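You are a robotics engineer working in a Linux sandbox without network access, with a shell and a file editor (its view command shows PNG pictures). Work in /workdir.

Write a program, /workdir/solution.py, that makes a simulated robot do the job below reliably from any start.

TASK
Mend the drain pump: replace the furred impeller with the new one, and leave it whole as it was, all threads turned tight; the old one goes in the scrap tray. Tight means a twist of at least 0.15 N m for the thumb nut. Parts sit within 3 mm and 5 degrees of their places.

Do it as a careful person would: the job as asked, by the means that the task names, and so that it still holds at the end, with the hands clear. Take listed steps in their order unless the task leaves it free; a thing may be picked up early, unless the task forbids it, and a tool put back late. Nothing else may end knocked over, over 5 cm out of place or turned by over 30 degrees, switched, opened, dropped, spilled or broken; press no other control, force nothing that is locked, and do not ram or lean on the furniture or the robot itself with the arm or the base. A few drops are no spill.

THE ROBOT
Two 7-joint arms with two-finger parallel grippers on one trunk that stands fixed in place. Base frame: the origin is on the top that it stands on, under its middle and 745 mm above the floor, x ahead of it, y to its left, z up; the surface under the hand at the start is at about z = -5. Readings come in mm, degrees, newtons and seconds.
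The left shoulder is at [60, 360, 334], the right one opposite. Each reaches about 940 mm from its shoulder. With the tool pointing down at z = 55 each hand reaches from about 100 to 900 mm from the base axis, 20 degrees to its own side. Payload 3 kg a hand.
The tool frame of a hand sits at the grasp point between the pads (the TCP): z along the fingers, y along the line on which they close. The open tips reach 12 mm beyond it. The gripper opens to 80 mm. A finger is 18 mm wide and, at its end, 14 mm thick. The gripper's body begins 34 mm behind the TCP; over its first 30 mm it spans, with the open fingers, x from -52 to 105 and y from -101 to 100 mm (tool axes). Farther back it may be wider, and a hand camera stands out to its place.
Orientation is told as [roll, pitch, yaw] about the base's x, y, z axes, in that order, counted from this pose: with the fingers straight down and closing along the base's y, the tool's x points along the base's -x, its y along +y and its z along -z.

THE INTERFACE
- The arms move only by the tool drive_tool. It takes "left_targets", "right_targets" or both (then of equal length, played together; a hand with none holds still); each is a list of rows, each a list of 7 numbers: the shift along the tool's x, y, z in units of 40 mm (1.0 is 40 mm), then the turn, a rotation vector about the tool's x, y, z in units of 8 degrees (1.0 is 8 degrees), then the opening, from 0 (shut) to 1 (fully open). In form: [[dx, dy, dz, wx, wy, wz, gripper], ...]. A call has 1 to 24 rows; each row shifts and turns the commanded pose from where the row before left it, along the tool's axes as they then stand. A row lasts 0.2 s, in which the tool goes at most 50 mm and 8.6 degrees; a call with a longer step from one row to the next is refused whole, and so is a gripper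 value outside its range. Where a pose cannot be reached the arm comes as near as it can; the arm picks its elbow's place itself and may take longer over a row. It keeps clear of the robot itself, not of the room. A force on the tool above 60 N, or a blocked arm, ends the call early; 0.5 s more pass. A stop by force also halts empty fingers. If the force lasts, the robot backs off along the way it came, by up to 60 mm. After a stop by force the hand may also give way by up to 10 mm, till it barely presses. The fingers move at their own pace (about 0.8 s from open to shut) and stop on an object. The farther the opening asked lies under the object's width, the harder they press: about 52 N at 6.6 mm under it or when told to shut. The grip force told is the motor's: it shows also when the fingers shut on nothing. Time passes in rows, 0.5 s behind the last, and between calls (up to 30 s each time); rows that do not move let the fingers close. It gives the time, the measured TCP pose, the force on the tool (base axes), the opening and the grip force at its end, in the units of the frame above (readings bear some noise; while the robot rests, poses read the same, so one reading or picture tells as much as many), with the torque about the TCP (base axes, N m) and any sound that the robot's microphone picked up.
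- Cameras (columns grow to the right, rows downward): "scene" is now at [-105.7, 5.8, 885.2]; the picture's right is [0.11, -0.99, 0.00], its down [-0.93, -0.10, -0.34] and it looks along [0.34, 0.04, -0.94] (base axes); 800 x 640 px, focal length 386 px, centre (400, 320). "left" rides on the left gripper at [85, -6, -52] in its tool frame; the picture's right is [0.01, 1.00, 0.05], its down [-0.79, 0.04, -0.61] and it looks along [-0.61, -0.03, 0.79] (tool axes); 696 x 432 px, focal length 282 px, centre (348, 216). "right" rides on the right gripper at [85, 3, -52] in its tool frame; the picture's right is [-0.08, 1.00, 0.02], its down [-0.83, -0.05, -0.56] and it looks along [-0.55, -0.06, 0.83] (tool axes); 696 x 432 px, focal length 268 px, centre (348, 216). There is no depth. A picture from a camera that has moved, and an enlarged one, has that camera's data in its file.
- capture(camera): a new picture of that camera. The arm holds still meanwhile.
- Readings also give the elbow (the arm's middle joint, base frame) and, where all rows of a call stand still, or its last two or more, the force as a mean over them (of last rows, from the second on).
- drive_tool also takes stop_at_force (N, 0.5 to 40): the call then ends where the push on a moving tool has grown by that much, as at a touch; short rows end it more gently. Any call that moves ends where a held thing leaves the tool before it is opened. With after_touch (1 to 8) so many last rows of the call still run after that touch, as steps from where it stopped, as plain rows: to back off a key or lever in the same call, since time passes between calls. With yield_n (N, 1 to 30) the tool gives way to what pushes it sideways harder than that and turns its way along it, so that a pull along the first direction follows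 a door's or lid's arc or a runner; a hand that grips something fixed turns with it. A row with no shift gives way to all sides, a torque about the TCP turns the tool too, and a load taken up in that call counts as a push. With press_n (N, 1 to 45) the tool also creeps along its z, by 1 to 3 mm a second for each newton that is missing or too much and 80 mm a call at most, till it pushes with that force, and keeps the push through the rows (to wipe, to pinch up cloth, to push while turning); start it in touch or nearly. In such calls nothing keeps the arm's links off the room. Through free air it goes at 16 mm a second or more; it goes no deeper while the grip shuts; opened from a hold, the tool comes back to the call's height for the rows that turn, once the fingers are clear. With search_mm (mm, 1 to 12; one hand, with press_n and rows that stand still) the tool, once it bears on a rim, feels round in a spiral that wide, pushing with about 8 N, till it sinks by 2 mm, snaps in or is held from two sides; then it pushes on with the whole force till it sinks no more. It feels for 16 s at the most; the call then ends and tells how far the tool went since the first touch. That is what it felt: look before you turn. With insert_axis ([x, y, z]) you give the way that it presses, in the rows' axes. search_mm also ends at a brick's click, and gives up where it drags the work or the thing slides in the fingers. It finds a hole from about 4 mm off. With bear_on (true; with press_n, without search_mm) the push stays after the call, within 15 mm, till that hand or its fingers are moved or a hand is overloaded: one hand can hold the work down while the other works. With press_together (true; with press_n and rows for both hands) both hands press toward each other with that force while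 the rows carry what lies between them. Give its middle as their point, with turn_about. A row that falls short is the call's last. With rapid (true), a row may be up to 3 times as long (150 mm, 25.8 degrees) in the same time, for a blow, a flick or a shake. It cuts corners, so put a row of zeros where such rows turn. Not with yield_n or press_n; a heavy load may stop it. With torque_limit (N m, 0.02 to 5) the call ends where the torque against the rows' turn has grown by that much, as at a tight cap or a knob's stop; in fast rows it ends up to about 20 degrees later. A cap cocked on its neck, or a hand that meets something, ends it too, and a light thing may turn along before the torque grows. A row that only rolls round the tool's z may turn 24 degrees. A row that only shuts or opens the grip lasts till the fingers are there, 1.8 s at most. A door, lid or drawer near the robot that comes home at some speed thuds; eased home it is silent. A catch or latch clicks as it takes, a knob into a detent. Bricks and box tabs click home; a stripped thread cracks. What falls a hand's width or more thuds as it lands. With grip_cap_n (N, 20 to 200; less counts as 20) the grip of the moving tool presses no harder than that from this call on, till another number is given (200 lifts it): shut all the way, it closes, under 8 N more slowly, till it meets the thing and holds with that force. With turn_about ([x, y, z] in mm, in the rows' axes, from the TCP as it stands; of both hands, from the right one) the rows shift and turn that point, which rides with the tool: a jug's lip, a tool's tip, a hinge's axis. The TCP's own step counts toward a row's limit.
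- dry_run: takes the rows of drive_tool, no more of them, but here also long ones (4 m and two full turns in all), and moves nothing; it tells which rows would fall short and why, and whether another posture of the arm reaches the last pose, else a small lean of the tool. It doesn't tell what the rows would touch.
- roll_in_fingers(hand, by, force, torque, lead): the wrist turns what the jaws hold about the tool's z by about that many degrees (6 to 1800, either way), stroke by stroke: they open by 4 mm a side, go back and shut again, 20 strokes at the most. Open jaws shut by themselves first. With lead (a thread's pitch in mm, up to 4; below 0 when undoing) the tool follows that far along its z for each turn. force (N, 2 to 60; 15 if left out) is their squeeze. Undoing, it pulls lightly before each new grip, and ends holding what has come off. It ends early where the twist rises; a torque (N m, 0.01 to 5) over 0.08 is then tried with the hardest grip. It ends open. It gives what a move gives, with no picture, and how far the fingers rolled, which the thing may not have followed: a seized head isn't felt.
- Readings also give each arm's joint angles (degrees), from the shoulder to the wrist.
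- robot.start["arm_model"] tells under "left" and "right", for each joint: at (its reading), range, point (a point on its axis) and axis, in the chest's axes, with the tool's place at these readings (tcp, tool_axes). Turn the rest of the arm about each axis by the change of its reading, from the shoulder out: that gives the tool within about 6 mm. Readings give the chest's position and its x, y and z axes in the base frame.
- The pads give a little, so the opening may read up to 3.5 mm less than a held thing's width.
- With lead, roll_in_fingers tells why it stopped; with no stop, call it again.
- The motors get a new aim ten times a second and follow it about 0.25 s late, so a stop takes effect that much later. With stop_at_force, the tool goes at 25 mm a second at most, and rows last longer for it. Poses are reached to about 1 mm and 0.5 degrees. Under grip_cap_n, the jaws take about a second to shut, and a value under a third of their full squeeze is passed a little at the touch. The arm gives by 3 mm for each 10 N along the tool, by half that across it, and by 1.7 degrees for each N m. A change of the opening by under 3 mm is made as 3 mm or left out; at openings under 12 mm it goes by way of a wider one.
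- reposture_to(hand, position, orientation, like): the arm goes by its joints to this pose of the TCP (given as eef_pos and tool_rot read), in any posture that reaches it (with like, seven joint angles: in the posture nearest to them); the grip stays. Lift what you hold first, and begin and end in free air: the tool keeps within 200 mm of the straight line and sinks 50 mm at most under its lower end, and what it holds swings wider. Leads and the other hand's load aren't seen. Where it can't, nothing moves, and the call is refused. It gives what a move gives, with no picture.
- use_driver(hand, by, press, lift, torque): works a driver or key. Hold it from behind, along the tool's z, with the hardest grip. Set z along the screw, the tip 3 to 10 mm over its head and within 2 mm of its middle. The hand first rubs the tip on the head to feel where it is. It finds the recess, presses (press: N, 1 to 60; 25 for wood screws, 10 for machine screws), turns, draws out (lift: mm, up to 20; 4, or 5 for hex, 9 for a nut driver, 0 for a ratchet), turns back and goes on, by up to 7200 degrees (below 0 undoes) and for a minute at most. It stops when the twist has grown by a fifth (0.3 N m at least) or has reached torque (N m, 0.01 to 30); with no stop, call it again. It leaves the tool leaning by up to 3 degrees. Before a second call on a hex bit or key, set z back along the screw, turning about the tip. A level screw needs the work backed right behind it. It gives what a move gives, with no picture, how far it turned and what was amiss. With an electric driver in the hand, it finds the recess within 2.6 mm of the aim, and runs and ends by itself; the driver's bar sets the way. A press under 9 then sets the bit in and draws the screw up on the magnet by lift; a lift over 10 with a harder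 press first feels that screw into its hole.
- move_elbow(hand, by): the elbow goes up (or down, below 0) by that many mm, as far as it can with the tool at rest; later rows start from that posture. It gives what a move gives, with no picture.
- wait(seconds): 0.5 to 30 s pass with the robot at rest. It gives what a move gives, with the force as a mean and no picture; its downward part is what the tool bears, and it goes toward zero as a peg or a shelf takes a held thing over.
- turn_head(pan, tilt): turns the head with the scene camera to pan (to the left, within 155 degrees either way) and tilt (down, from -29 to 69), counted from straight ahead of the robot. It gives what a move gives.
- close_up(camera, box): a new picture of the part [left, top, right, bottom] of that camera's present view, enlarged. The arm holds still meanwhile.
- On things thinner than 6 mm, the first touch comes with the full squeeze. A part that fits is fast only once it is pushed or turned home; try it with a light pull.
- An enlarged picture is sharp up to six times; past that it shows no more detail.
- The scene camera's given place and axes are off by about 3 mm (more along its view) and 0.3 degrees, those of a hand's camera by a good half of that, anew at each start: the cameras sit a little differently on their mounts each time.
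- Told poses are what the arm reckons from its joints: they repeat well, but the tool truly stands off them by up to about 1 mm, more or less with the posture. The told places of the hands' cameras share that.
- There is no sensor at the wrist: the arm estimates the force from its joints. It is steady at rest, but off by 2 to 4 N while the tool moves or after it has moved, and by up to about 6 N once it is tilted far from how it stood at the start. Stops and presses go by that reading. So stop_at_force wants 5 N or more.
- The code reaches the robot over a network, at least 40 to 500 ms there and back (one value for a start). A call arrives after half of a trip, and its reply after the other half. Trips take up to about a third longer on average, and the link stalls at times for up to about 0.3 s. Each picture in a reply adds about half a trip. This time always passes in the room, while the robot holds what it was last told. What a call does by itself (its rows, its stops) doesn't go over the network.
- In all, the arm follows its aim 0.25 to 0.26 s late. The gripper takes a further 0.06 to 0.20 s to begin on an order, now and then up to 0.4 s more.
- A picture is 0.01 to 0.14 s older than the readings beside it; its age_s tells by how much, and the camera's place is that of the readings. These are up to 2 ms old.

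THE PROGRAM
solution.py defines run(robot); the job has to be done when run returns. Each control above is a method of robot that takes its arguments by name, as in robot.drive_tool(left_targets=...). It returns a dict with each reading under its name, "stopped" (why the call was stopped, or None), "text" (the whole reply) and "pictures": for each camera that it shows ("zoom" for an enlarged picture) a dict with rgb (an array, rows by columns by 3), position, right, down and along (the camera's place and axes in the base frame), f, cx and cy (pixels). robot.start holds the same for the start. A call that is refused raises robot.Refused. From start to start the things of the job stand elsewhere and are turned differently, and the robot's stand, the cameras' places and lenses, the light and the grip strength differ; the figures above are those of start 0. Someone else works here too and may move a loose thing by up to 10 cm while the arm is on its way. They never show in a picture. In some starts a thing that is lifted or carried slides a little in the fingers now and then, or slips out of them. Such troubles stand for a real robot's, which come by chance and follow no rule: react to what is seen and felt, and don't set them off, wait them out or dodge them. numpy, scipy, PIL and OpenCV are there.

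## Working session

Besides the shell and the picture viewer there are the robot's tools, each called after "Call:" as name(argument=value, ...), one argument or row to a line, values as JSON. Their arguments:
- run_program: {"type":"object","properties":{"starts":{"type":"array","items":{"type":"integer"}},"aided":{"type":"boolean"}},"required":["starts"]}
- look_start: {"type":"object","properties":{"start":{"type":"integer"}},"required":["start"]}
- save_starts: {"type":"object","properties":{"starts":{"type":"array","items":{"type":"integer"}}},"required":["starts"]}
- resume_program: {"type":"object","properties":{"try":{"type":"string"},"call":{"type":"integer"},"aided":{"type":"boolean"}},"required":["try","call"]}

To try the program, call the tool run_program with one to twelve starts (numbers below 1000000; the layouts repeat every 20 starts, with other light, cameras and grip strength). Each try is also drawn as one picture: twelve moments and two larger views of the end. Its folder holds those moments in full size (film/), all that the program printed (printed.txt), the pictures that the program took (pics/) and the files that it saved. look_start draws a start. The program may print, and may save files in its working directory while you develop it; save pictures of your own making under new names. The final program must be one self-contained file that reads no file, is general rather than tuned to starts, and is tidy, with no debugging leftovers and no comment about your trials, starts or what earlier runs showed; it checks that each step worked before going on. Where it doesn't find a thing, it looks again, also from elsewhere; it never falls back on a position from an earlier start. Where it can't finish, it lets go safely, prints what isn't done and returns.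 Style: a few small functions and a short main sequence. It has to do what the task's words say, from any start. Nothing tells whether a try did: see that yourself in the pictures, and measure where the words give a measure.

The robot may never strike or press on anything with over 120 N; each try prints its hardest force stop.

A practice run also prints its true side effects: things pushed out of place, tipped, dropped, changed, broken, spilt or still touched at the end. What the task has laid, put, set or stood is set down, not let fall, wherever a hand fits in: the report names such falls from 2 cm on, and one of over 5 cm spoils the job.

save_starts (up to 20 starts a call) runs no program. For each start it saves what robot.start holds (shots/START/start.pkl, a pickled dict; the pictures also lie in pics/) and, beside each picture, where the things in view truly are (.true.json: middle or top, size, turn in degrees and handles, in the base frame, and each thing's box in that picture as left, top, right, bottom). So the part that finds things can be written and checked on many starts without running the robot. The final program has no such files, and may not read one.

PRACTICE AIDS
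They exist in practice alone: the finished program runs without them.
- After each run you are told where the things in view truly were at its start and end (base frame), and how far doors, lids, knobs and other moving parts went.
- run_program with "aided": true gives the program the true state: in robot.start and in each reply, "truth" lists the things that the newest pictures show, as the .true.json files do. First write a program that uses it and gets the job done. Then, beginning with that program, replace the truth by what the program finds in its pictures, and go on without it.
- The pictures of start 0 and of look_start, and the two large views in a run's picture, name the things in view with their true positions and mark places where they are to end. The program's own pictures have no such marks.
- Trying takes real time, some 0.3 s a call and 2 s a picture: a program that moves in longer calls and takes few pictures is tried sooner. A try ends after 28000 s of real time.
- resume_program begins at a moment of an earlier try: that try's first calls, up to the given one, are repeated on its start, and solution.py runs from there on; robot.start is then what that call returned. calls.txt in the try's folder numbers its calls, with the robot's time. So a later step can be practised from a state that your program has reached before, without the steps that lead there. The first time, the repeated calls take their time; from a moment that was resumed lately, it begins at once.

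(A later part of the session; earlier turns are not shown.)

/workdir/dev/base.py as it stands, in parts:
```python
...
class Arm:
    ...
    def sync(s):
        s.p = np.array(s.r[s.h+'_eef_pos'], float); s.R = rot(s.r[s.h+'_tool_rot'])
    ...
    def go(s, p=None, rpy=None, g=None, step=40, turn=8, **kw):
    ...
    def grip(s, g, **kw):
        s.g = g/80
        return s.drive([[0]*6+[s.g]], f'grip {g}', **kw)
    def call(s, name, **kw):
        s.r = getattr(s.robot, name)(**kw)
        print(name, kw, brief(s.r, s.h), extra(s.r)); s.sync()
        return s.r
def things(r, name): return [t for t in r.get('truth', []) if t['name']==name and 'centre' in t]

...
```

Call:
run_program(
  starts=[11,12,5,6,8],
  aided=true,
)

```text
start 11: the program ran to its end; ended at 27 s after 56 calls; force stops 0; side effects: none; picture: runs/009_start11/film.png
truly, at the start (base frame, mm): new impeller middle [275.0, -162.0, 4.0], turned -96.0 degrees; pump housing middle [240.0, 6.0, 84.0], turned -97.0 degrees; thumb nut middle [259.0, 53.0, 95.0], turned -97.0 degrees; thumb nut middle [248.0, -44.0, 96.0], turned 71.0 degrees; scrap tray top [136.0, -217.0, -2.0], turned -97.0 degrees; leaflet middle [518.0, -45.0, 118.0], turned -107.0 degrees
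truly, at the end (base frame, mm): new impeller middle [275.0, -162.0, 4.0], turned -96.0 degrees; pump housing middle [240.0, 6.0, 84.0], turned -97.0 degrees; thumb nut middle [259.0, 53.0, 95.0], turned -97.0 degrees; thumb nut middle [248.0, -44.0, 96.0], turned 71.0 degrees; scrap tray top [136.0, -217.0, -2.0], turned -97.0 degrees; leaflet middle [518.0, -45.0, 118.0], turned -107.0 degrees; scrap tray middle [136.0, -217.0, 7.0], turned -97.0 degrees
[56.7, -29.9, -48.7, 122.6, -22.4, 78.9, 16.8] [56.4, -30.0, -48.5, 122.7, -22.6, 78.9, 16.3]
tray right [136.0, -217.0] d=162 az=62 jjbbbbbbbb
tray left [136.0, -217.0] d=582 az=-82 booYYYboob
imp right [275.0, -162.0] d=292 az=43 YYYYYYjjjj
imp left [275.0, -162.0] d=565 az=-68 YYYYYYYYYY
[82.0, -4.2, -20.2, 154.0, -2.9, 30.3, -125.7]

start 12: the program ran to its end; ended at 41 s after 56 calls; force stops 0; side effects: none; picture: runs/009_start12/film.png
truly, at the start (base frame, mm): new impeller middle [87.0, 167.0, 8.0], turned -123.0 degrees; pump housing middle [299.0, 188.0, 86.0], turned -90.0 degrees; thumb nut middle [313.0, 235.0, 96.0], turned -90.0 degrees; thumb nut middle [312.0, 141.0, 96.0], turned -90.0 degrees; scrap tray top [301.0, -52.0, 2.0], turned 177.0 degrees; leaflet middle [609.0, 85.0, 128.0], turned -83.0 degrees; scrap tray middle [301.0, -52.0, 11.0], turned 177.0 degrees
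truly, at the end (base frame, mm): new impeller middle [87.0, 167.0, 8.0], turned -123.0 degrees; pump housing middle [299.0, 188.0, 86.0], turned -90.0 degrees; thumb nut middle [313.0, 235.0, 96.0], turned -90.0 degrees; thumb nut middle [312.0, 141.0, 96.0], turned -90.0 degrees; scrap tray top [301.0, -52.0, 2.0], turned 177.0 degrees; scrap tray middle [301.0, -52.0, 11.0], turned 177.0 degrees; leaflet middle [609.0, 85.0, 128.0], turned -83.0 degrees
[56.4, -29.8, -48.6, 122.7, -22.3, 78.8, 16.5] [56.7, -30.0, -48.7, 122.7, -22.6, 78.9, 16.7]
tray right [301.0, -52.0] d=391 az=52 YYYYYYYYYY
tray left [301.0, -52.0] d=477 az=-60 YYYYYYYYYY
imp right [87.0, 167.0] d=528 az=87 bbYYYYbbYb
imp left [87.0, 167.0] d=195 az=-82 jjjjjjjjjb
[54.8, 23.0, 10.9, 115.6, -6.6, 42.1, -120.5]

start 5: the program ran to its end; ended at 33 s after 56 calls; force stops 0; side effects: none; picture: runs/009_start5/film.png
truly, at the start (base frame, mm): new impeller middle [314.0, -238.0, 9.0], turned -142.0 degrees; pump housing middle [317.0, -33.0, 86.0], turned -96.0 degrees; thumb nut middle [335.0, 13.0, 98.0], turned 146.0 degrees; thumb nut middle [326.0, -81.0, 97.0], turned -96.0 degrees; scrap tray top [219.0, -250.0, 3.0], turned 85.0 degrees; leaflet middle [525.0, -153.0, 135.0], turned -106.0 degrees
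truly, at the end (base frame, mm): new impeller middle [314.0, -238.0, 9.0], turned -142.0 degrees; pump housing middle [317.0, -33.0, 86.0], turned -96.0 degrees; thumb nut middle [335.0, 13.0, 98.0], turned 146.0 degrees; thumb nut middle [326.0, -81.0, 97.0], turned -96.0 degrees; scrap tray top [219.0, -250.0, 3.0], turned 85.0 degrees; leaflet middle [525.0, -153.0, 135.0], turned -106.0 degrees; scrap tray middle [219.0, -250.0, 11.0], turned 85.0 degrees
[56.9, -29.9, -48.9, 122.5, -22.3, 79.2, 16.5] [56.9, -29.8, -48.9, 122.5, -22.5, 79.1, 16.8]
tray right [219.0, -250.0] d=193 az=35 jbbbbbbbjb
tray left [219.0, -250.0] d=630 az=-75 bYbbYYYYbb
imp right [314.0, -238.0] d=282 az=26 YYYYYbbjjb
imp left [314.0, -238.0] d=650 az=-67 YYYYYYYYYY
[74.1, -2.3, -24.2, 151.9, -2.7, 30.0, -137.9]

start 6: the program ran to its end; ended at 44 s after 56 calls; force stops 0; side effects: none; picture: runs/009_start6/film.png
truly, at the start (base frame, mm): new impeller middle [149.0, 95.0, 1.0], turned -98.0 degrees; pump housing middle [250.0, 133.0, 77.0], turned -86.0 degrees; thumb nut middle [260.0, 180.0, 88.0], turned 8.0 degrees; thumb nut middle [267.0, 88.0, 89.0], turned 104.0 degrees; scrap tray top [262.0, -154.0, -5.0], turned -22.0 degrees; leaflet middle [582.0, 80.0, 131.0], turned -88.0 degrees
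truly, at the end (base frame, mm): new impeller middle [149.0, 95.0, 1.0], turned -98.0 degrees; pump housing middle [250.0, 133.0, 77.0], turned -86.0 degrees; thumb nut middle [260.0, 180.0, 88.0], turned 8.0 degrees; thumb nut middle [267.0, 88.0, 89.0], turned 104.0 degrees; scrap tray top [262.0, -154.0, -5.0], turned -22.0 degrees; leaflet middle [582.0, 80.0, 131.0], turned -88.0 degrees; scrap tray middle [262.0, -154.0, 4.0], turned -22.0 degrees
[56.8, -29.9, -48.8, 122.5, -22.6, 79.1, 16.7] [56.8, -30.0, -48.7, 122.5, -22.5, 79.2, 16.9]
tray right [262.0, -154.0] d=289 az=46 YYYYYYjjjj
tray left [262.0, -154.0] d=552 az=-69 YYYYYYYYYY
imp right [149.0, 95.0] d=464 az=79 YYYYYYYYYY
imp left [149.0, 95.0] d=280 az=-71 YYYYYYYYjb
[60.4, 13.8, 7.3, 130.6, -2.6, 35.7, -120.5]

start 8: the program ran to its end; ended at 45 s after 56 calls; force stops 0; side effects: none; picture: runs/009_start8/film.png
truly, at the start (base frame, mm): new impeller middle [136.0, 121.0, 6.0], turned 162.0 degrees; pump housing middle [260.0, 198.0, 83.0], turned -83.0 degrees; thumb nut middle [267.0, 246.0, 94.0], turned 3.0 degrees; thumb nut middle [278.0, 153.0, 93.0], turned -83.0 degrees; scrap tray top [300.0, 11.0, 0.0], turned -74.0 degrees; leaflet middle [513.0, 337.0, 133.0], turned -87.0 degrees; scrap tray middle [300.0, 11.0, 9.0], turned -74.0 degrees
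truly, at the end (base frame, mm): new impeller middle [136.0, 121.0, 6.0], turned 162.0 degrees; pump housing middle [260.0, 198.0, 83.0], turned -83.0 degrees; thumb nut middle [267.0, 246.0, 94.0], turned 3.0 degrees; thumb nut middle [278.0, 153.0, 93.0], turned -83.0 degrees; scrap tray top [300.0, 11.0, 0.0], turned -74.0 degrees; scrap tray middle [300.0, 11.0, 9.0], turned -74.0 degrees; leaflet middle [513.0, 337.0, 133.0], turned -87.0 degrees
[56.5, -29.8, -48.6, 122.6, -22.4, 79.0, 16.7] [56.6, -30.0, -48.6, 122.7, -22.6, 79.0, 16.8]
tray right [300.0, 11.0] d=442 az=57 YYYYYYYYYY
tray left [300.0, 11.0] d=424 az=-55 YYYYYYYYYY
imp right [136.0, 121.0] d=487 az=81 YYYYYYYYYY
imp left [136.0, 121.0] d=251 az=-72 jjbbbbbbjb
[57.1, 22.4, 12.7, 116.6, -7.3, 41.8, -115.7]
```

```bash
cd /workdir
cat > dev/vt.py <<'EOF'
import json, glob, cv2, numpy as np
def load(f):
    d=json.load(open(f[:-4]+'.json')); d={k:(np.array(v,float) if isinstance(v,list) else v) for k,v in d.items()}
    d['rgb']=cv2.imread(f)[...,::-1].copy(); d['file']=f; return d
def truth(s):
    T=json.load(open(f'/workdir/shots/{s%20}/pics/000_scene.true.json'))['things']; return T
def tile(ims,cols,out='/workdir/tmp/a.png'):
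    h=max(i.shape[0] for i in ims); w=max(i.shape[1] for i in ims)
    ims=[np.pad(i,((0,h-i.shape[0]),(0,w-i.shape[1]),(0,0))) for i in ims]; ims+=[ims[0]*0]*(-len(ims)%cols)
    cv2.imwrite(out,np.vstack([np.hstack(ims[i:i+cols]) for i in range(0,len(ims),cols)])[...,::-1])
def dots(im,uv,c=(0,255,0)):
    for u,v in uv:
        if abs(u)<5000 and abs(v)<5000: cv2.circle(im,(int(u*16),int(v*16)),8,c,-1,cv2.LINE_AA,4)
    return im
EOF
cat > dev/geo.py <<'EOF'
from vt import *
from scipy.optimize import least_squares
from scipy.spatial.transform import Rotation as Rot
def project(pic,P,d=np.zeros(3)):
    q=P-pic['position']; q=np.stack([q@pic['right'],q@pic['down'],q@pic['along']],-1)-d
    return q[...,:2]/q[...,2:]*pic['f']+[pic['cx']-.5,pic['cy']-.5]
def ring(c,r,n=40,a0=0,a1=360,ax=(0,1)):
    a=np.radians(np.linspace(a0,a1,n,endpoint=False))[:,None]+[0,0.01]; P=np.zeros((n,2,3))+c
    P[...,ax[0]]+=r*np.cos(a); P[...,ax[1]]+=r*np.sin(a); return P
def line(a,b,n=10):
    t=np.linspace(0,1,n)[:,None]+[0,.01]; return np.array(a)+t[...,None]*(np.array(b)-np.array(a))
def fit(pics,model,x0,sig,reaches=(10,7,5,3,3,2,2)):
    x=np.array(x0,float); ims=[cv2.GaussianBlur(np.sqrt(p['rgb'].astype('f4')+8),(0,0),0.9) for p in pics]
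    for reach in reaches:
        T=[]
        for i,p in enumerate(pics):
            uv=model(x,i); t=uv[:,1]-uv[:,0]; t/=np.linalg.norm(t,axis=1)[:,None]; n=t[:,::-1]*[1,-1]; uv=uv[:,0]
            st=np.arange(-reach,reach+.01,.25); q=(uv[:,None]+n[:,None]*st[:,None])
            S=lambda q: cv2.remap(ims[i],q.astype('f4'),None,1,borderMode=cv2.BORDER_REPLICATE)
            g=np.linalg.norm(sum(S(q+(n*.7+k*t)[:,None])-S(q+(k*t-n*.7)[:,None]) for k in(-2,0,2))/3,axis=2)
            j=(g*np.exp(-(st/reach)**2/2)).argmax(1); m=g[np.arange(len(j)),j]
            w=np.clip(m/.5,0,1)*(j>0)*(j<len(st)-1)*(uv>2).all(1)*(uv<np.array(p['rgb'].shape[1::-1])-3).all(1)
            T.append((uv+n*st[j][:,None],n*w[:,None]))
        r=least_squares(lambda x:np.concatenate([((model(x,i)[:,0]-a)*n).sum(1) for i,(a,n) in enumerate(T)]+[(x-x0)/sig]),x,loss='cauchy',f_scale=max(.5,reach/4),max_nfev=12); x=r.x
    return x,np.median(np.abs(r.fun))
EOF
cat > dev/g1.py <<'EOF'
from geo import *
import sys
ims=[]
for run in sorted(glob.glob('../runs/00[89]_*')):
    s=int(run.split('start')[1]); pics=[load(f) for f in sorted(glob.glob(run+'/pics/*zoom.png'))[1:]]
    N=np.array(sorted([[*t['centre'][:2],t['foot_top_z'][1]] for t in truth(s) if t['name']=='thumb nut'],key=lambda c:c[1]))
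    top=[t for t in truth(s) if 'housing' in t['name']][0]['foot_top_z'][1]; k=np.linalg.norm(N[0]-N[1])/96
    tz=truth(s)[0]['foot_top_z'][0]
    def model(x,i):
        c=np.r_[(x[0:2]+x[3:5])/2,x[10]]
        P=np.concatenate([ring(x[0:3],x[6]),ring(x[3:6],x[6]),ring(x[0:3],x[7],20),ring(x[3:6],x[7],20),ring(c,x[11]),ring(c,x[12])])
        p=pics[i]; A=np.array([p['right'],p['down'],p['along']]); f=np.r_[p['along'][:2],0]; f/=np.linalg.norm(f)
        return project(p,P,A@(x[8]*f+x[9]*np.cross([0,0,1],f)))
    x,e=fit(pics,model,[*N.ravel(),10.3*k,2.6*k,0,0,top,8.6*k,12*k],30)
    k=np.linalg.norm(x[:2]-x[3:5])/96
    print(s,'err',np.round(x[:6]-N.ravel(),1),round(x[10]-top,1),'k %.3f'%k,'r',np.round(x[[6,7,11,12]]/k,2),'d',np.round(x[8:10],2),'nut-top',np.round((x[[2,5]]-x[10])/k,2),'H',round((top-tz)/k,1),'e %.2f'%e)
    if s in(0,13): ims+=[dots(p['rgb'].copy(),model(x,i)[:,0]) for i,p in enumerate(pics[:2])]
tile(ims,2)
EOF
cd dev; time python3 g1.py
```

```text
0 err [-0.7 -0.   0.3 -0.2  0.4  0.7] 0.6 k 0.974 r [10.68  2.6   8.53 12.13] d [0.2  1.06] nut-top [-7.45 -8.04] H 113.0 e 0.27
1 err [-0.1  2.5  0.7 -0.7 -2.5  1.6] 1.2 k 0.944 r [10.75  2.58  8.53 12.21] d [ 1.38 -1.33] nut-top [-6.86 -7.99] H 118.7 e 0.30
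11 err [ -5.6 -29.4 -59.5   2.1  29.7 -60.6] -55.8 k 1.637 r [10.62  2.61  8.55 12.35] d [-56.41   0.08] nut-top [-7.2  -7.86] H 70.8 e 0.26
12 err [ 0.9 -1.3 -0.8  0.4  1.6 -0.8] 0.0 k 1.010 r [10.71  2.54  8.52 12.26] d [-2.92  0.84] nut-top [-7.74 -7.72] H 110.9 e 0.27
13 err [  1.6 -15.  -30.2  -1.7  13.8 -30.4] -28.6 k 1.328 r [10.98  2.53  8.5  12.36] d [-22.33  -1.83] nut-top [-8.   -6.59] H 88.9 e 0.26
14 err [-0.5  0.7  5.8  0.5 -2.4  6.8] 3.9 k 0.957 r [10.8   0.7  10.34 11.82] d [1.98 1.17] nut-top [-4.33 -4.28] H 117.0 e 0.24
17 err [ -0.3  -7.2 -16.    0.2   7.4 -16.1] -15.1 k 1.111 r [10.58  2.63  8.57 12.05] d [-13.51  -0.21] nut-top [-7.11 -6.3 ] H 99.0 e 0.16
3 err [ 0.2  6.  13.2 -0.7 -5.7 13.4] 12.5 k 0.889 r [10.67  2.57  8.55 12.23] d [8.3  0.17] nut-top [-7.07 -6.85] H 128.2 e 0.23
5 err [ -1.2  -9.  -27.6   1.2   7.8 -18.2] -20.2 k 1.161 r [10.66  2.55 10.54 11.61] d [-19.58  -2.24] nut-top [-13.22  -3.42] H 96.5 e 0.13
7 err [-1.  -0.1 -1.  -1.  -0.4 -0.9] -0.6 k 1.028 r [10.77  2.49  8.5  12.22] d [-2.09  1.07] nut-top [-6.26 -7.13] H 112.8 e 0.26
11 err [  0.   11.4  27.8  -2.1 -11.7  27.3] 25.5 k 0.776 r [10.59  2.62  8.56 12.12] d [21.51 -1.21] nut-top [-7.34 -7.91] H 149.5 e 0.22
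12 err [  1.1  -7.8 -15.8   0.6   8.8 -15.7] -17.1 k 1.152 r [10.67  2.56 10.89 11.33] d [-15.92   0.46] nut-top [-5.01 -4.94] H 97.3 e 0.22
5 err [-0.1  1.3 -2.1  0.4 -2.3  5.4] 2.6 k 0.947 r [10.53  2.54 11.29 11.52] d [0.34 0.91] nut-top [-13.33  -3.33] H 118.3 e 0.15
6 err [  0.4  -7.5 -14.2  -0.8   6.8 -14.4] -15.9 k 1.111 r [10.64  2.56 10.88 10.91] d [-14.55   0.99] nut-top [-3.8  -4.93] H 99.0 e 0.23
8 err [  1.8  -8.3 -15.3   0.1   8.1 -15. ] -14.2 k 1.148 r [10.68  2.56  8.54 12.21] d [-14.66   1.04] nut-top [-7.94 -6.8 ] H 96.7 e 0.26
real	0m7.556s
user	0m7.564s
sys	0m0.124s
```

View /workdir/tmp/a.png

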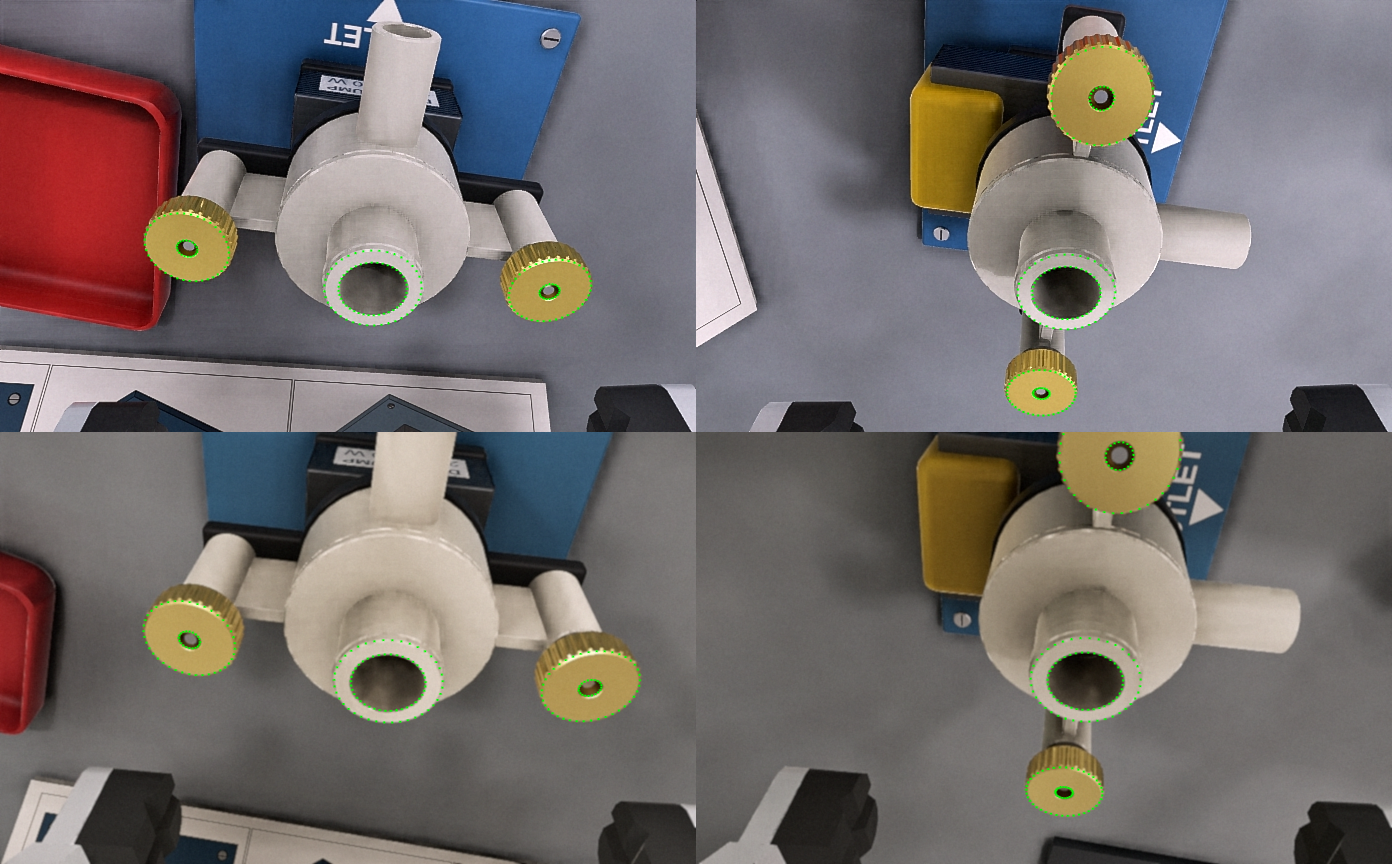

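```bash
cd /workdir/dev; cat > g2.py <<'EOF'
from geo import *
import pickle
D=np.diag([-1.,1,-1])
pics=[]
for s in range(20):
    d=pickle.load(open(f'../shots/{s}/start.pkl','rb'))
    for h in ('right','left'):
        p=dict(d['pictures'][h]); R=Rot.from_euler('xyz',d[h+'_tool_rot'],degrees=True).as_matrix()@D
        p['position']=R.T@(p['position']-d[h+'_eef_pos'])
        for k in('right','down','along'): p[k]=R.T@p[k]
        p['s']=s;p['gap']=d[h+'_finger_gap']; pics.append(p)
def pads(G):
    w,zt,zb,t,t2,g=G; E=[line([w,g+1.5,zt],[w,40+t-1,zt],8),line([w,40+t,zt-2],[w,40+t,zb+2],12),line([w-2,40+t2,zb],[-w+2,40+t2,zb],8),line([-w,g+1.5,zb],[-w,40+t-1.5,zb],8),line([-w,g,zb+1],[-w,g,zb+6],4),line([w-1,g,zt],[w-5,g,zt],4)]
    E=np.concatenate(E); return np.concatenate([E,E*[1,-1,1]])
G=np.array([9,12,-9,10,10,40.])
import sys
def coarse(p,G):
    im=cv2.GaussianBlur(np.sqrt(p['rgb'].astype('f4').mean(2)+8),(0,0),1.2); gx=cv2.Sobel(im,-1,1,0)/8; gy=cv2.Sobel(im,-1,0,1)/8
    ds=np.stack(np.meshgrid(np.arange(-5,5.1,.5),np.arange(-5,5.1,.5),np.arange(-7,7.1,1)),-1).reshape(-1,3)
    uv=project(p,pads(G)[None],ds[:,None,None]); t=uv[:,:,1]-uv[:,:,0]; t/=np.linalg.norm(t,axis=-1,keepdims=True); q=uv[:,:,0].astype('f4')
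    return ds[np.minimum(np.abs(cv2.remap(gx,q,None,1)*t[...,1]-cv2.remap(gy,q,None,1)*t[...,0]),1.5).mean(1).argmax()]
for it in range(3):
    ds=[fit([p],lambda x,i:project(p,pads(G),x),coarse(p,G),5,(3,2,2))[0] for p in pics]
    x,e=fit(pics,lambda x,i:project(pics[i],pads(x[:6])+[x[6],0,0],ds[i]),[*G,0],5,(4,3,2,2))
    G=x[:6]
    dt=np.array([np.array([p['right'],p['down'],p['along']]).T@d for p,d in zip(pics,ds)])
    print(np.round(x,2),e,'mean',dt.mean(0).round(2),'sd',dt.std(0).round(2),np.std(ds,0).round(2))
    G[1:3]+=12-G[1]
print([p['gap'] for p in pics][:10]); print(np.round([p['position'] for p in pics][:6],1).tolist())
tile([cv2.resize(p['rgb'][230:400,130:600],None,fx=3,fy=3,interpolation=cv2.INTER_CUBIC) for p in pics[:0]]+[dots(cv2.resize(p['rgb'][260:390,130:600],None,fx=3,fy=3,interpolation=cv2.INTER_CUBIC),(project(p,pads(G),d)[:,0]-[130,260])*3+1) for p,d in list(zip(pics,ds))[:6:5]],1)
EOF
time python3 g2.py
```

```text
[  7.42  12.31 -10.43  10.38   8.04  39.73   1.1 ] 0.23205062112479533 mean [ 2.53 -0.33 -3.3 ] sd [1.6  1.09 2.02] [1.09 1.8  1.87]
[ 7.440e+00  1.191e+01 -1.075e+01  1.037e+01  8.010e+00  3.974e+01
  1.000e-02] 0.12033175833922084 mean [ 1.42 -0.34 -3.88] sd [1.64 1.09 1.84] [1.1 1.7 1.8]
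[ 7.460e+00  1.190e+01 -1.064e+01  1.038e+01  8.020e+00  3.976e+01
 -1.000e-02] 0.12191207430552797 mean [ 1.42 -0.34 -3.94] sd [1.64 1.09 1.84] [1.1  1.59 1.89]
[79.9, 79.9, 80.0, 80.0, 79.9, 79.9, 80.0, 80.0, 79.9, 79.9]
[[84.4, 2.2, -53.0], [84.5, -4.3, -52.1], [82.1, -1.4, -49.8], [88.1, -4.7, -49.9], [83.7, 1.4, -53.4], [90.4, -0.4, -53.5]]
real	0m10.752s
user	0m12.214s
sys	0m0.870s
```

View /workdir/tmp/a.png

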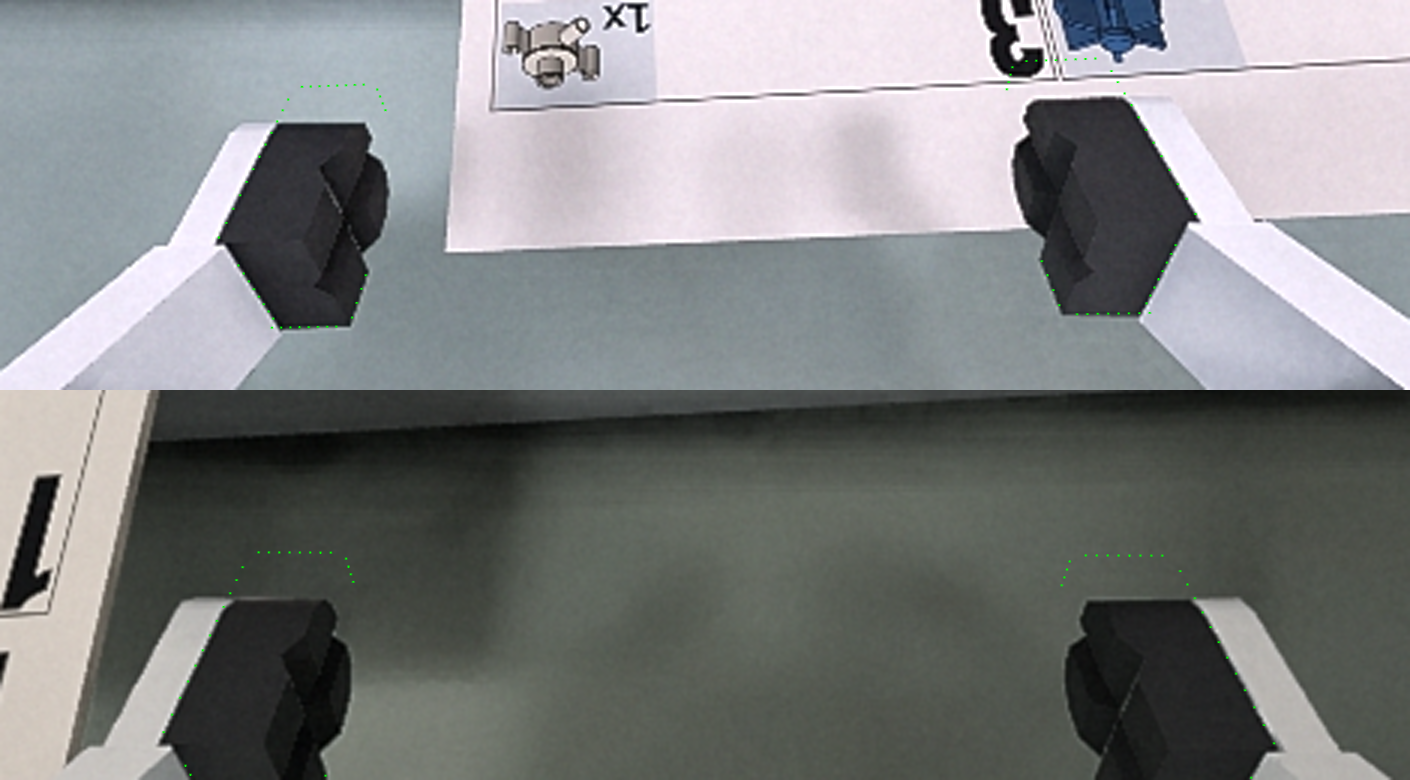

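```bash
cd /workdir/dev; sed -i 's/G=np.array(\[9,12,-9,10,10,40.\])/G=np.array([7.5,12,-4.5,10.4,8.5,39.8])/' g2.py; python3 g2.py | head -3; cd ..; cat dev/base.py > solution.py; cat >> solution.py <<'EOF'
def run(robot):
    import io,contextlib
    R = Arm(robot,'right'); L=Arm(robot,'left')
    nuts=np.array(sorted([t['centre'] for t in things(robot.start,'thumb nut')], key=lambda c:c[1])); c=nuts.mean(0)
    log=[]
    def see(A,box=None):
        p=robot.close_up(camera=A.h,box=box)['pictures']['zoom'] if box else robot.capture(camera=A.h)['pictures'][A.h]
        log.append(dict(p,h=A.h,tcp=A.pos,rpy=A.r[A.h+'_tool_rot'],gap=A.r[A.h+'_finger_gap']))
    with contextlib.redirect_stdout(io.StringIO()):
        for A,s in ((R,-1),(L,1)):
            A.go([*A.p[:2],430]); A.go([520,s*380,430]); A.call('reposture_to',hand=A.h,position=[520,s*380,430],orientation=[0,0,0],like=[60,-32,-50,122,-25,80,20])
        robot.turn_head(pan=0,tilt=66)
        r=robot.close_up(camera='scene',box=[200,170,600,490])
        R.go([330,0,350],[0,0,20])
        R.go([300,0,250],[0,0,90])
        see(R); see(L)
        R.grip(20); see(R); R.grip(80)
        for yaw,d in ((10,[0,-50,65]),(10,[0,50,65]),(100,[0,0,90]),(190,[0,50,65]),(190,[0,-50,65])):
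            try: R.go(c+d,[0,0,yaw])
            except SystemError: open('why.txt','a').write(R.r['text']); R.sync()
            see(R,[116,60,580,348])
    pickle.dump(log,open('log.pkl','wb'))
EOF
```

```text
[ 7.33 12.25 -4.71 10.68  8.13 39.83 -0.18] 0.24766749219260287 mean [ 1.59 -0.34  1.45] sd [1.64 1.09 2.  ] [1.04 1.2  2.31]
[ 7.32 12.01 -4.97 10.69  8.12 39.83 -0.  ] 0.2472840441430004 mean [ 1.77 -0.34  1.2 ] sd [1.64 1.09 2.  ] [1.04 1.2  2.31]
[ 7.310e+00  1.198e+01 -5.000e+00  1.067e+01  8.100e+00  3.982e+01
```

Call:
run_program(
  starts=[2,4,9,10,15,16,18,19],
  aided=true,
)

```text
start 2: the program ran to its end; ended at 32 s after 25 calls; force stops 0; side effects: none; picture: runs/010_start2/film.png
truly, at the start (base frame, mm): new impeller middle [424.0, -51.0, 3.0], turned -148.0 degrees; pump housing middle [323.0, 47.0, 80.0], turned -87.0 degrees; thumb nut middle [334.0, 96.0, 92.0], turned -148.0 degrees; thumb nut middle [339.0, 1.0, 91.0], turned -87.0 degrees; scrap tray top [389.0, -142.0, -3.0], turned -41.0 degrees; leaflet middle [581.0, -50.0, 127.0], turned -86.0 degrees; scrap tray middle [389.0, -142.0, 5.0], turned -41.0 degrees
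truly, at the end (base frame, mm): new impeller middle [424.0, -51.0, 3.0], turned -148.0 degrees; pump housing middle [323.0, 47.0, 80.0], turned -87.0 degrees; thumb nut middle [334.0, 96.0, 92.0], turned -148.0 degrees; thumb nut middle [339.0, 1.0, 91.0], turned -87.0 degrees; scrap tray top [389.0, -142.0, -3.0], turned -41.0 degrees; scrap tray middle [389.0, -142.0, 5.0], turned -41.0 degrees; leaflet middle [581.0, -50.0, 127.0], turned -86.0 degrees

start 4: the program ran to its end; ended at 36 s after 25 calls; force stops 0; side effects: none; picture: runs/010_start4/film.png
truly, at the start (base frame, mm): new impeller middle [225.0, 28.0, 8.0], turned -161.0 degrees; pump housing middle [294.0, 103.0, 84.0], turned -84.0 degrees; thumb nut middle [302.0, 151.0, 95.0], turned -58.0 degrees; thumb nut middle [312.0, 58.0, 95.0], turned -84.0 degrees; scrap tray top [229.0, -129.0, 2.0], turned -76.0 degrees; leaflet middle [563.0, 169.0, 134.0], turned -98.0 degrees
truly, at the end (base frame, mm): new impeller middle [225.0, 28.0, 8.0], turned -161.0 degrees; pump housing middle [294.0, 103.0, 84.0], turned -84.0 degrees; thumb nut middle [302.0, 151.0, 95.0], turned -58.0 degrees; thumb nut middle [312.0, 58.0, 95.0], turned -84.0 degrees; scrap tray top [229.0, -129.0, 2.0], turned -76.0 degrees; scrap tray middle [229.0, -129.0, 11.0], turned -76.0 degrees; leaflet middle [563.0, 169.0, 134.0], turned -98.0 degrees

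start 9: the program ran to its end; ended at 34 s after 25 calls; force stops 0; side effects: none; picture: runs/010_start9/film.png
truly, at the start (base frame, mm): new impeller middle [322.0, -60.0, 3.0], turned -173.0 degrees; pump housing middle [297.0, 117.0, 83.0], turned -91.0 degrees; thumb nut middle [311.0, 166.0, 95.0], turned -159.0 degrees; thumb nut middle [310.0, 68.0, 94.0], turned -91.0 degrees; scrap tray top [348.0, -200.0, -3.0], turned -94.0 degrees; leaflet middle [581.0, 48.0, 133.0], turned -107.0 degrees
truly, at the end (base frame, mm): new impeller middle [322.0, -60.0, 3.0], turned -173.0 degrees; pump housing middle [297.0, 117.0, 83.0], turned -91.0 degrees; thumb nut middle [311.0, 166.0, 95.0], turned -159.0 degrees; thumb nut middle [310.0, 68.0, 94.0], turned -91.0 degrees; scrap tray top [348.0, -200.0, -3.0], turned -94.0 degrees; leaflet middle [581.0, 48.0, 133.0], turned -107.0 degrees; scrap tray middle [348.0, -200.0, 6.0], turned -94.0 degrees

start 10: the program ran to its end; ended at 36 s after 25 calls; force stops 0; side effects: none; picture: runs/010_start10/film.png
truly, at the start (base frame, mm): new impeller middle [379.0, -89.0, 7.0], turned 17.0 degrees; pump housing middle [304.0, 64.0, 84.0], turned -84.0 degrees; thumb nut middle [313.0, 113.0, 95.0], turned 120.0 degrees; thumb nut middle [322.0, 18.0, 96.0], turned -142.0 degrees; scrap tray top [259.0, -141.0, 1.0], turned -53.0 degrees; leaflet middle [569.0, 73.0, 137.0], turned -81.0 degrees
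truly, at the end (base frame, mm): new impeller middle [379.0, -89.0, 7.0], turned 17.0 degrees; pump housing middle [304.0, 64.0, 84.0], turned -84.0 degrees; thumb nut middle [313.0, 113.0, 95.0], turned 120.0 degrees; thumb nut middle [322.0, 18.0, 96.0], turned -142.0 degrees; scrap tray top [259.0, -141.0, 1.0], turned -53.0 degrees; scrap tray middle [259.0, -141.0, 9.0], turned -53.0 degrees; leaflet middle [569.0, 73.0, 137.0], turned -81.0 degrees

start 15: the program ran to its end; ended at 33 s after 25 calls; force stops 0; side effects: none; picture: runs/010_start15/film.png
truly, at the start (base frame, mm): new impeller middle [310.0, -80.0, 0.0], turned -132.0 degrees; pump housing middle [278.0, 91.0, 81.0], turned -96.0 degrees; thumb nut middle [297.0, 139.0, 93.0], turned 33.0 degrees; thumb nut middle [287.0, 41.0, 92.0], turned -96.0 degrees; scrap tray top [198.0, -96.0, -6.0], turned -163.0 degrees; leaflet middle [537.0, 36.0, 114.0], turned -86.0 degrees
truly, at the end (base frame, mm): new impeller middle [310.0, -80.0, 0.0], turned -132.0 degrees; pump housing middle [278.0, 91.0, 81.0], turned -96.0 degrees; thumb nut middle [297.0, 139.0, 93.0], turned 33.0 degrees; thumb nut middle [287.0, 41.0, 92.0], turned -96.0 degrees; scrap tray top [198.0, -96.0, -6.0], turned -163.0 degrees; scrap tray middle [198.0, -96.0, 3.0], turned -163.0 degrees; leaflet middle [537.0, 36.0, 114.0], turned -86.0 degrees

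start 16: the program ran to its end; ended at 39 s after 25 calls; force stops 0; side effects: none; picture: runs/010_start16/film.png
truly, at the start (base frame, mm): new impeller middle [208.0, -44.0, 2.0], turned 92.0 degrees; pump housing middle [276.0, 81.0, 79.0], turned -93.0 degrees; thumb nut middle [293.0, 128.0, 90.0], turned 1.0 degrees; thumb nut middle [287.0, 33.0, 90.0], turned 18.0 degrees; scrap tray top [320.0, -155.0, -4.0], turned 128.0 degrees; leaflet middle [578.0, 53.0, 133.0], turned -91.0 degrees; scrap tray middle [320.0, -155.0, 4.0], turned 128.0 degrees
truly, at the end (base frame, mm): new impeller middle [208.0, -44.0, 2.0], turned 92.0 degrees; pump housing middle [276.0, 81.0, 79.0], turned -93.0 degrees; thumb nut middle [293.0, 128.0, 90.0], turned 1.0 degrees; thumb nut middle [287.0, 33.0, 90.0], turned 18.0 degrees; scrap tray top [320.0, -155.0, -4.0], turned 128.0 degrees; scrap tray middle [320.0, -155.0, 4.0], turned 128.0 degrees; leaflet middle [578.0, 53.0, 133.0], turned -91.0 degrees

start 18: the program ran to its end; ended at 32 s after 25 calls; force stops 0; side effects: none; picture: runs/010_start18/film.png
truly, at the start (base frame, mm): new impeller middle [288.0, -66.0, 3.0], turned 20.0 degrees; pump housing middle [317.0, 138.0, 79.0], turned -86.0 degrees; thumb nut middle [327.0, 186.0, 90.0], turned -60.0 degrees; thumb nut middle [333.0, 93.0, 90.0], turned -86.0 degrees; scrap tray top [388.0, -82.0, -3.0], turned 110.0 degrees; leaflet middle [571.0, 232.0, 134.0], turned -71.0 degrees
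truly, at the end (base frame, mm): new impeller middle [288.0, -66.0, 3.0], turned 20.0 degrees; pump housing middle [317.0, 138.0, 79.0], turned -86.0 degrees; thumb nut middle [327.0, 186.0, 90.0], turned -60.0 degrees; thumb nut middle [333.0, 93.0, 90.0], turned -86.0 degrees; scrap tray top [388.0, -82.0, -3.0], turned 110.0 degrees; scrap tray middle [388.0, -82.0, 6.0], turned 110.0 degrees; leaflet middle [571.0, 232.0, 134.0], turned -71.0 degrees

start 19: the program ran to its end; ended at 36 s after 25 calls; force stops 0; side effects: none; picture: runs/010_start19/film.png
truly, at the start (base frame, mm): new impeller middle [152.0, -76.0, 3.0], turned -101.0 degrees; pump housing middle [231.0, 77.0, 80.0], turned -97.0 degrees; thumb nut middle [249.0, 122.0, 92.0], turned -148.0 degrees; thumb nut middle [238.0, 29.0, 90.0], turned -97.0 degrees; scrap tray top [282.0, -162.0, -3.0], turned -50.0 degrees; leaflet middle [503.0, 118.0, 123.0], turned -77.0 degrees; scrap tray middle [282.0, -162.0, 6.0], turned -50.0 degrees
truly, at the end (base frame, mm): new impeller middle [152.0, -76.0, 3.0], turned -101.0 degrees; pump housing middle [231.0, 77.0, 80.0], turned -97.0 degrees; thumb nut middle [249.0, 122.0, 92.0], turned -148.0 degrees; thumb nut middle [238.0, 29.0, 90.0], turned -97.0 degrees; scrap tray top [282.0, -162.0, -3.0], turned -50.0 degrees; scrap tray middle [282.0, -162.0, 6.0], turned -50.0 degrees; leaflet middle [503.0, 118.0, 123.0], turned -77.0 degrees
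```

```bash
cd /workdir/dev; cat > g3.py <<'EOF'
from geo import *
import pickle
D=np.diag([-1.,1,-1])
src=open('g2.py').read()
def pads(G,gap=80):
    w,zt,zb,t,t2,g,x0,t3=G; E=[line([w,g+1.5,zt],[w,t-1,zt],8),line([w,t3,zt-2],[w,t,zb+2],12),line([w-2,t2,zb],[-w+2,t2,zb],8),line([-w,g+1.5,zb],[-w,t2-1.5,zb],8),line([-w,g,zb+1],[-w,g,zb+5],4)]
    E=np.concatenate(E)+[x0,gap/2,0]; return np.concatenate([E,E*[1,-1,1]])
exec(src[src.index('def coarse'):src.index('for it in')].replace('pads(G)','pads(G,p["gap"])'))
def intool(p):
    p=dict(p); R=p['R']; p['position']=R.T@(p['position']-p['tcp'])
    for k in('right','down','along'): p[k]=R.T@p[k]
    return p
G=np.array([7.3,11,-6,10.6,8.1,-.2,-1.7,10.6]); Gs=[]; out=[]
for run in sorted(glob.glob('../runs/010_*')):
    s=int(run.split('start')[1]); log=pickle.load(open(run+'/log.pkl','rb'))
    for p in log: p['R']=Rot.from_euler('xyz',p['rpy'],degrees=True).as_matrix()@D
    fp=[intool(log[0]),intool(log[2])]; A=np.array([fp[0][k] for k in('right','down','along')])
    ds=[fit([p],lambda x,i:project(p,pads(G,p['gap']),x),coarse(p,G),5,(3,2,2))[0] for p in fp]
    pics=log[3:]
    N=np.array(sorted([[*t['centre'][:2],t['foot_top_z'][1]] for t in truth(s) if t['name']=='thumb nut'],key=lambda c:c[1]))
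    top=[t for t in truth(s) if 'housing' in t['name']][0]['foot_top_z'][1]
    def model(x,i,free=True):
        c=np.r_[(x[0:2]+x[3:5])/2,x[6]]; k=np.linalg.norm(x[:2]-x[3:5])/96
        P=np.concatenate([ring(x[0:3],10.67*k),ring(x[3:6],10.67*k),ring(x[0:3],2.57*k,20),ring(x[3:6],2.57*k,20),ring(c,8.53*k),ring(c,12.2*k)])
        return project(pics[i],P,ds[0]+(A@[x[7],x[8],0] if free else 0))
    x,e=fit(pics,model,[*N.ravel(),top,0,0],30)
    k=np.linalg.norm(x[:2]-x[3:5])/96
    print(s,'pad',np.round(A.T@ds[0],2),'20-80',np.round(A.T@(ds[1]-ds[0]),2),'extra',np.round(x[7:],2),'err',np.round(x[:7]-[*N.ravel(),top],1),'k %.3f e %.2f'%(k,e),'H',top-truth(s)[0]['foot_top_z'][0])
EOF
python3 g3.py
```

```text
10 pad [ 2.5  -1.35 -2.08] 20-80 [ 0.44 -0.34 -0.46] extra [ 0.29 -0.18] err [ 0.2  0.3  0.   0.  -0.3  0.1  0.2] k 0.988 e 0.27 H 112.0
15 pad [-0.81  1.56  4.24] 20-80 [ 0.92 -0.08 -0.54] extra [ 1.01 -0.06] err [0.5 0.1 1.  0.2 0.  1.3 0.1] k 1.025 e 0.26 H 117.0
16 pad [ 4.04 -0.44 -1.61] 20-80 [ 0.74 -0.04 -0.47] extra [0.59 0.11] err [ 0.6  0.7  0.  -0.2  0.4  0.2  0.6] k 0.988 e 0.26 H 112.0
18 pad [-0.21  1.36 -0.78] 20-80 [ 1.07 -0.09 -0.74] extra [ 1.02 -0.01] err [-0.2 -0.8 -1.  -0.6 -0.5 -0.3 -0.3] k 0.974 e 0.25 H 110.0
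19 pad [-0.34 -0.28  3.3 ] 20-80 [ 0.7  -0.1  -0.49] extra [ 1.61 -0.22] err [ 0.3  0.1 -0.8  0.4  0.6 -0.2 -0. ] k 0.981 e 0.25 H 111.0
2 pad [-1.05  0.85  1.15] 20-80 [ 0.83 -0.1  -0.49] extra [ 0.64 -0.11] err [-0.1 -0.4  0.  -0.7 -0.4 -0.2 -0.1] k 0.991 e 0.25 H 112.0
4 pad [ 1.27 -0.34 -0.13] 20-80 [ 1.1  -0.03 -0.11] extra [ 0.93 -0.02] err [ 0.7 -0.5  0.4  0.5 -1.2  1.   1. ] k 0.968 e 0.29 H 110.0
9 pad [-1.35  0.63 -1.07] 20-80 [ 1.3   0.01 -0.77] extra [1.46 0.05] err [-0.2 -0.5  0.8  0.5 -0.6  0.3 -0.3] k 1.019 e 0.25 H 116.0
```

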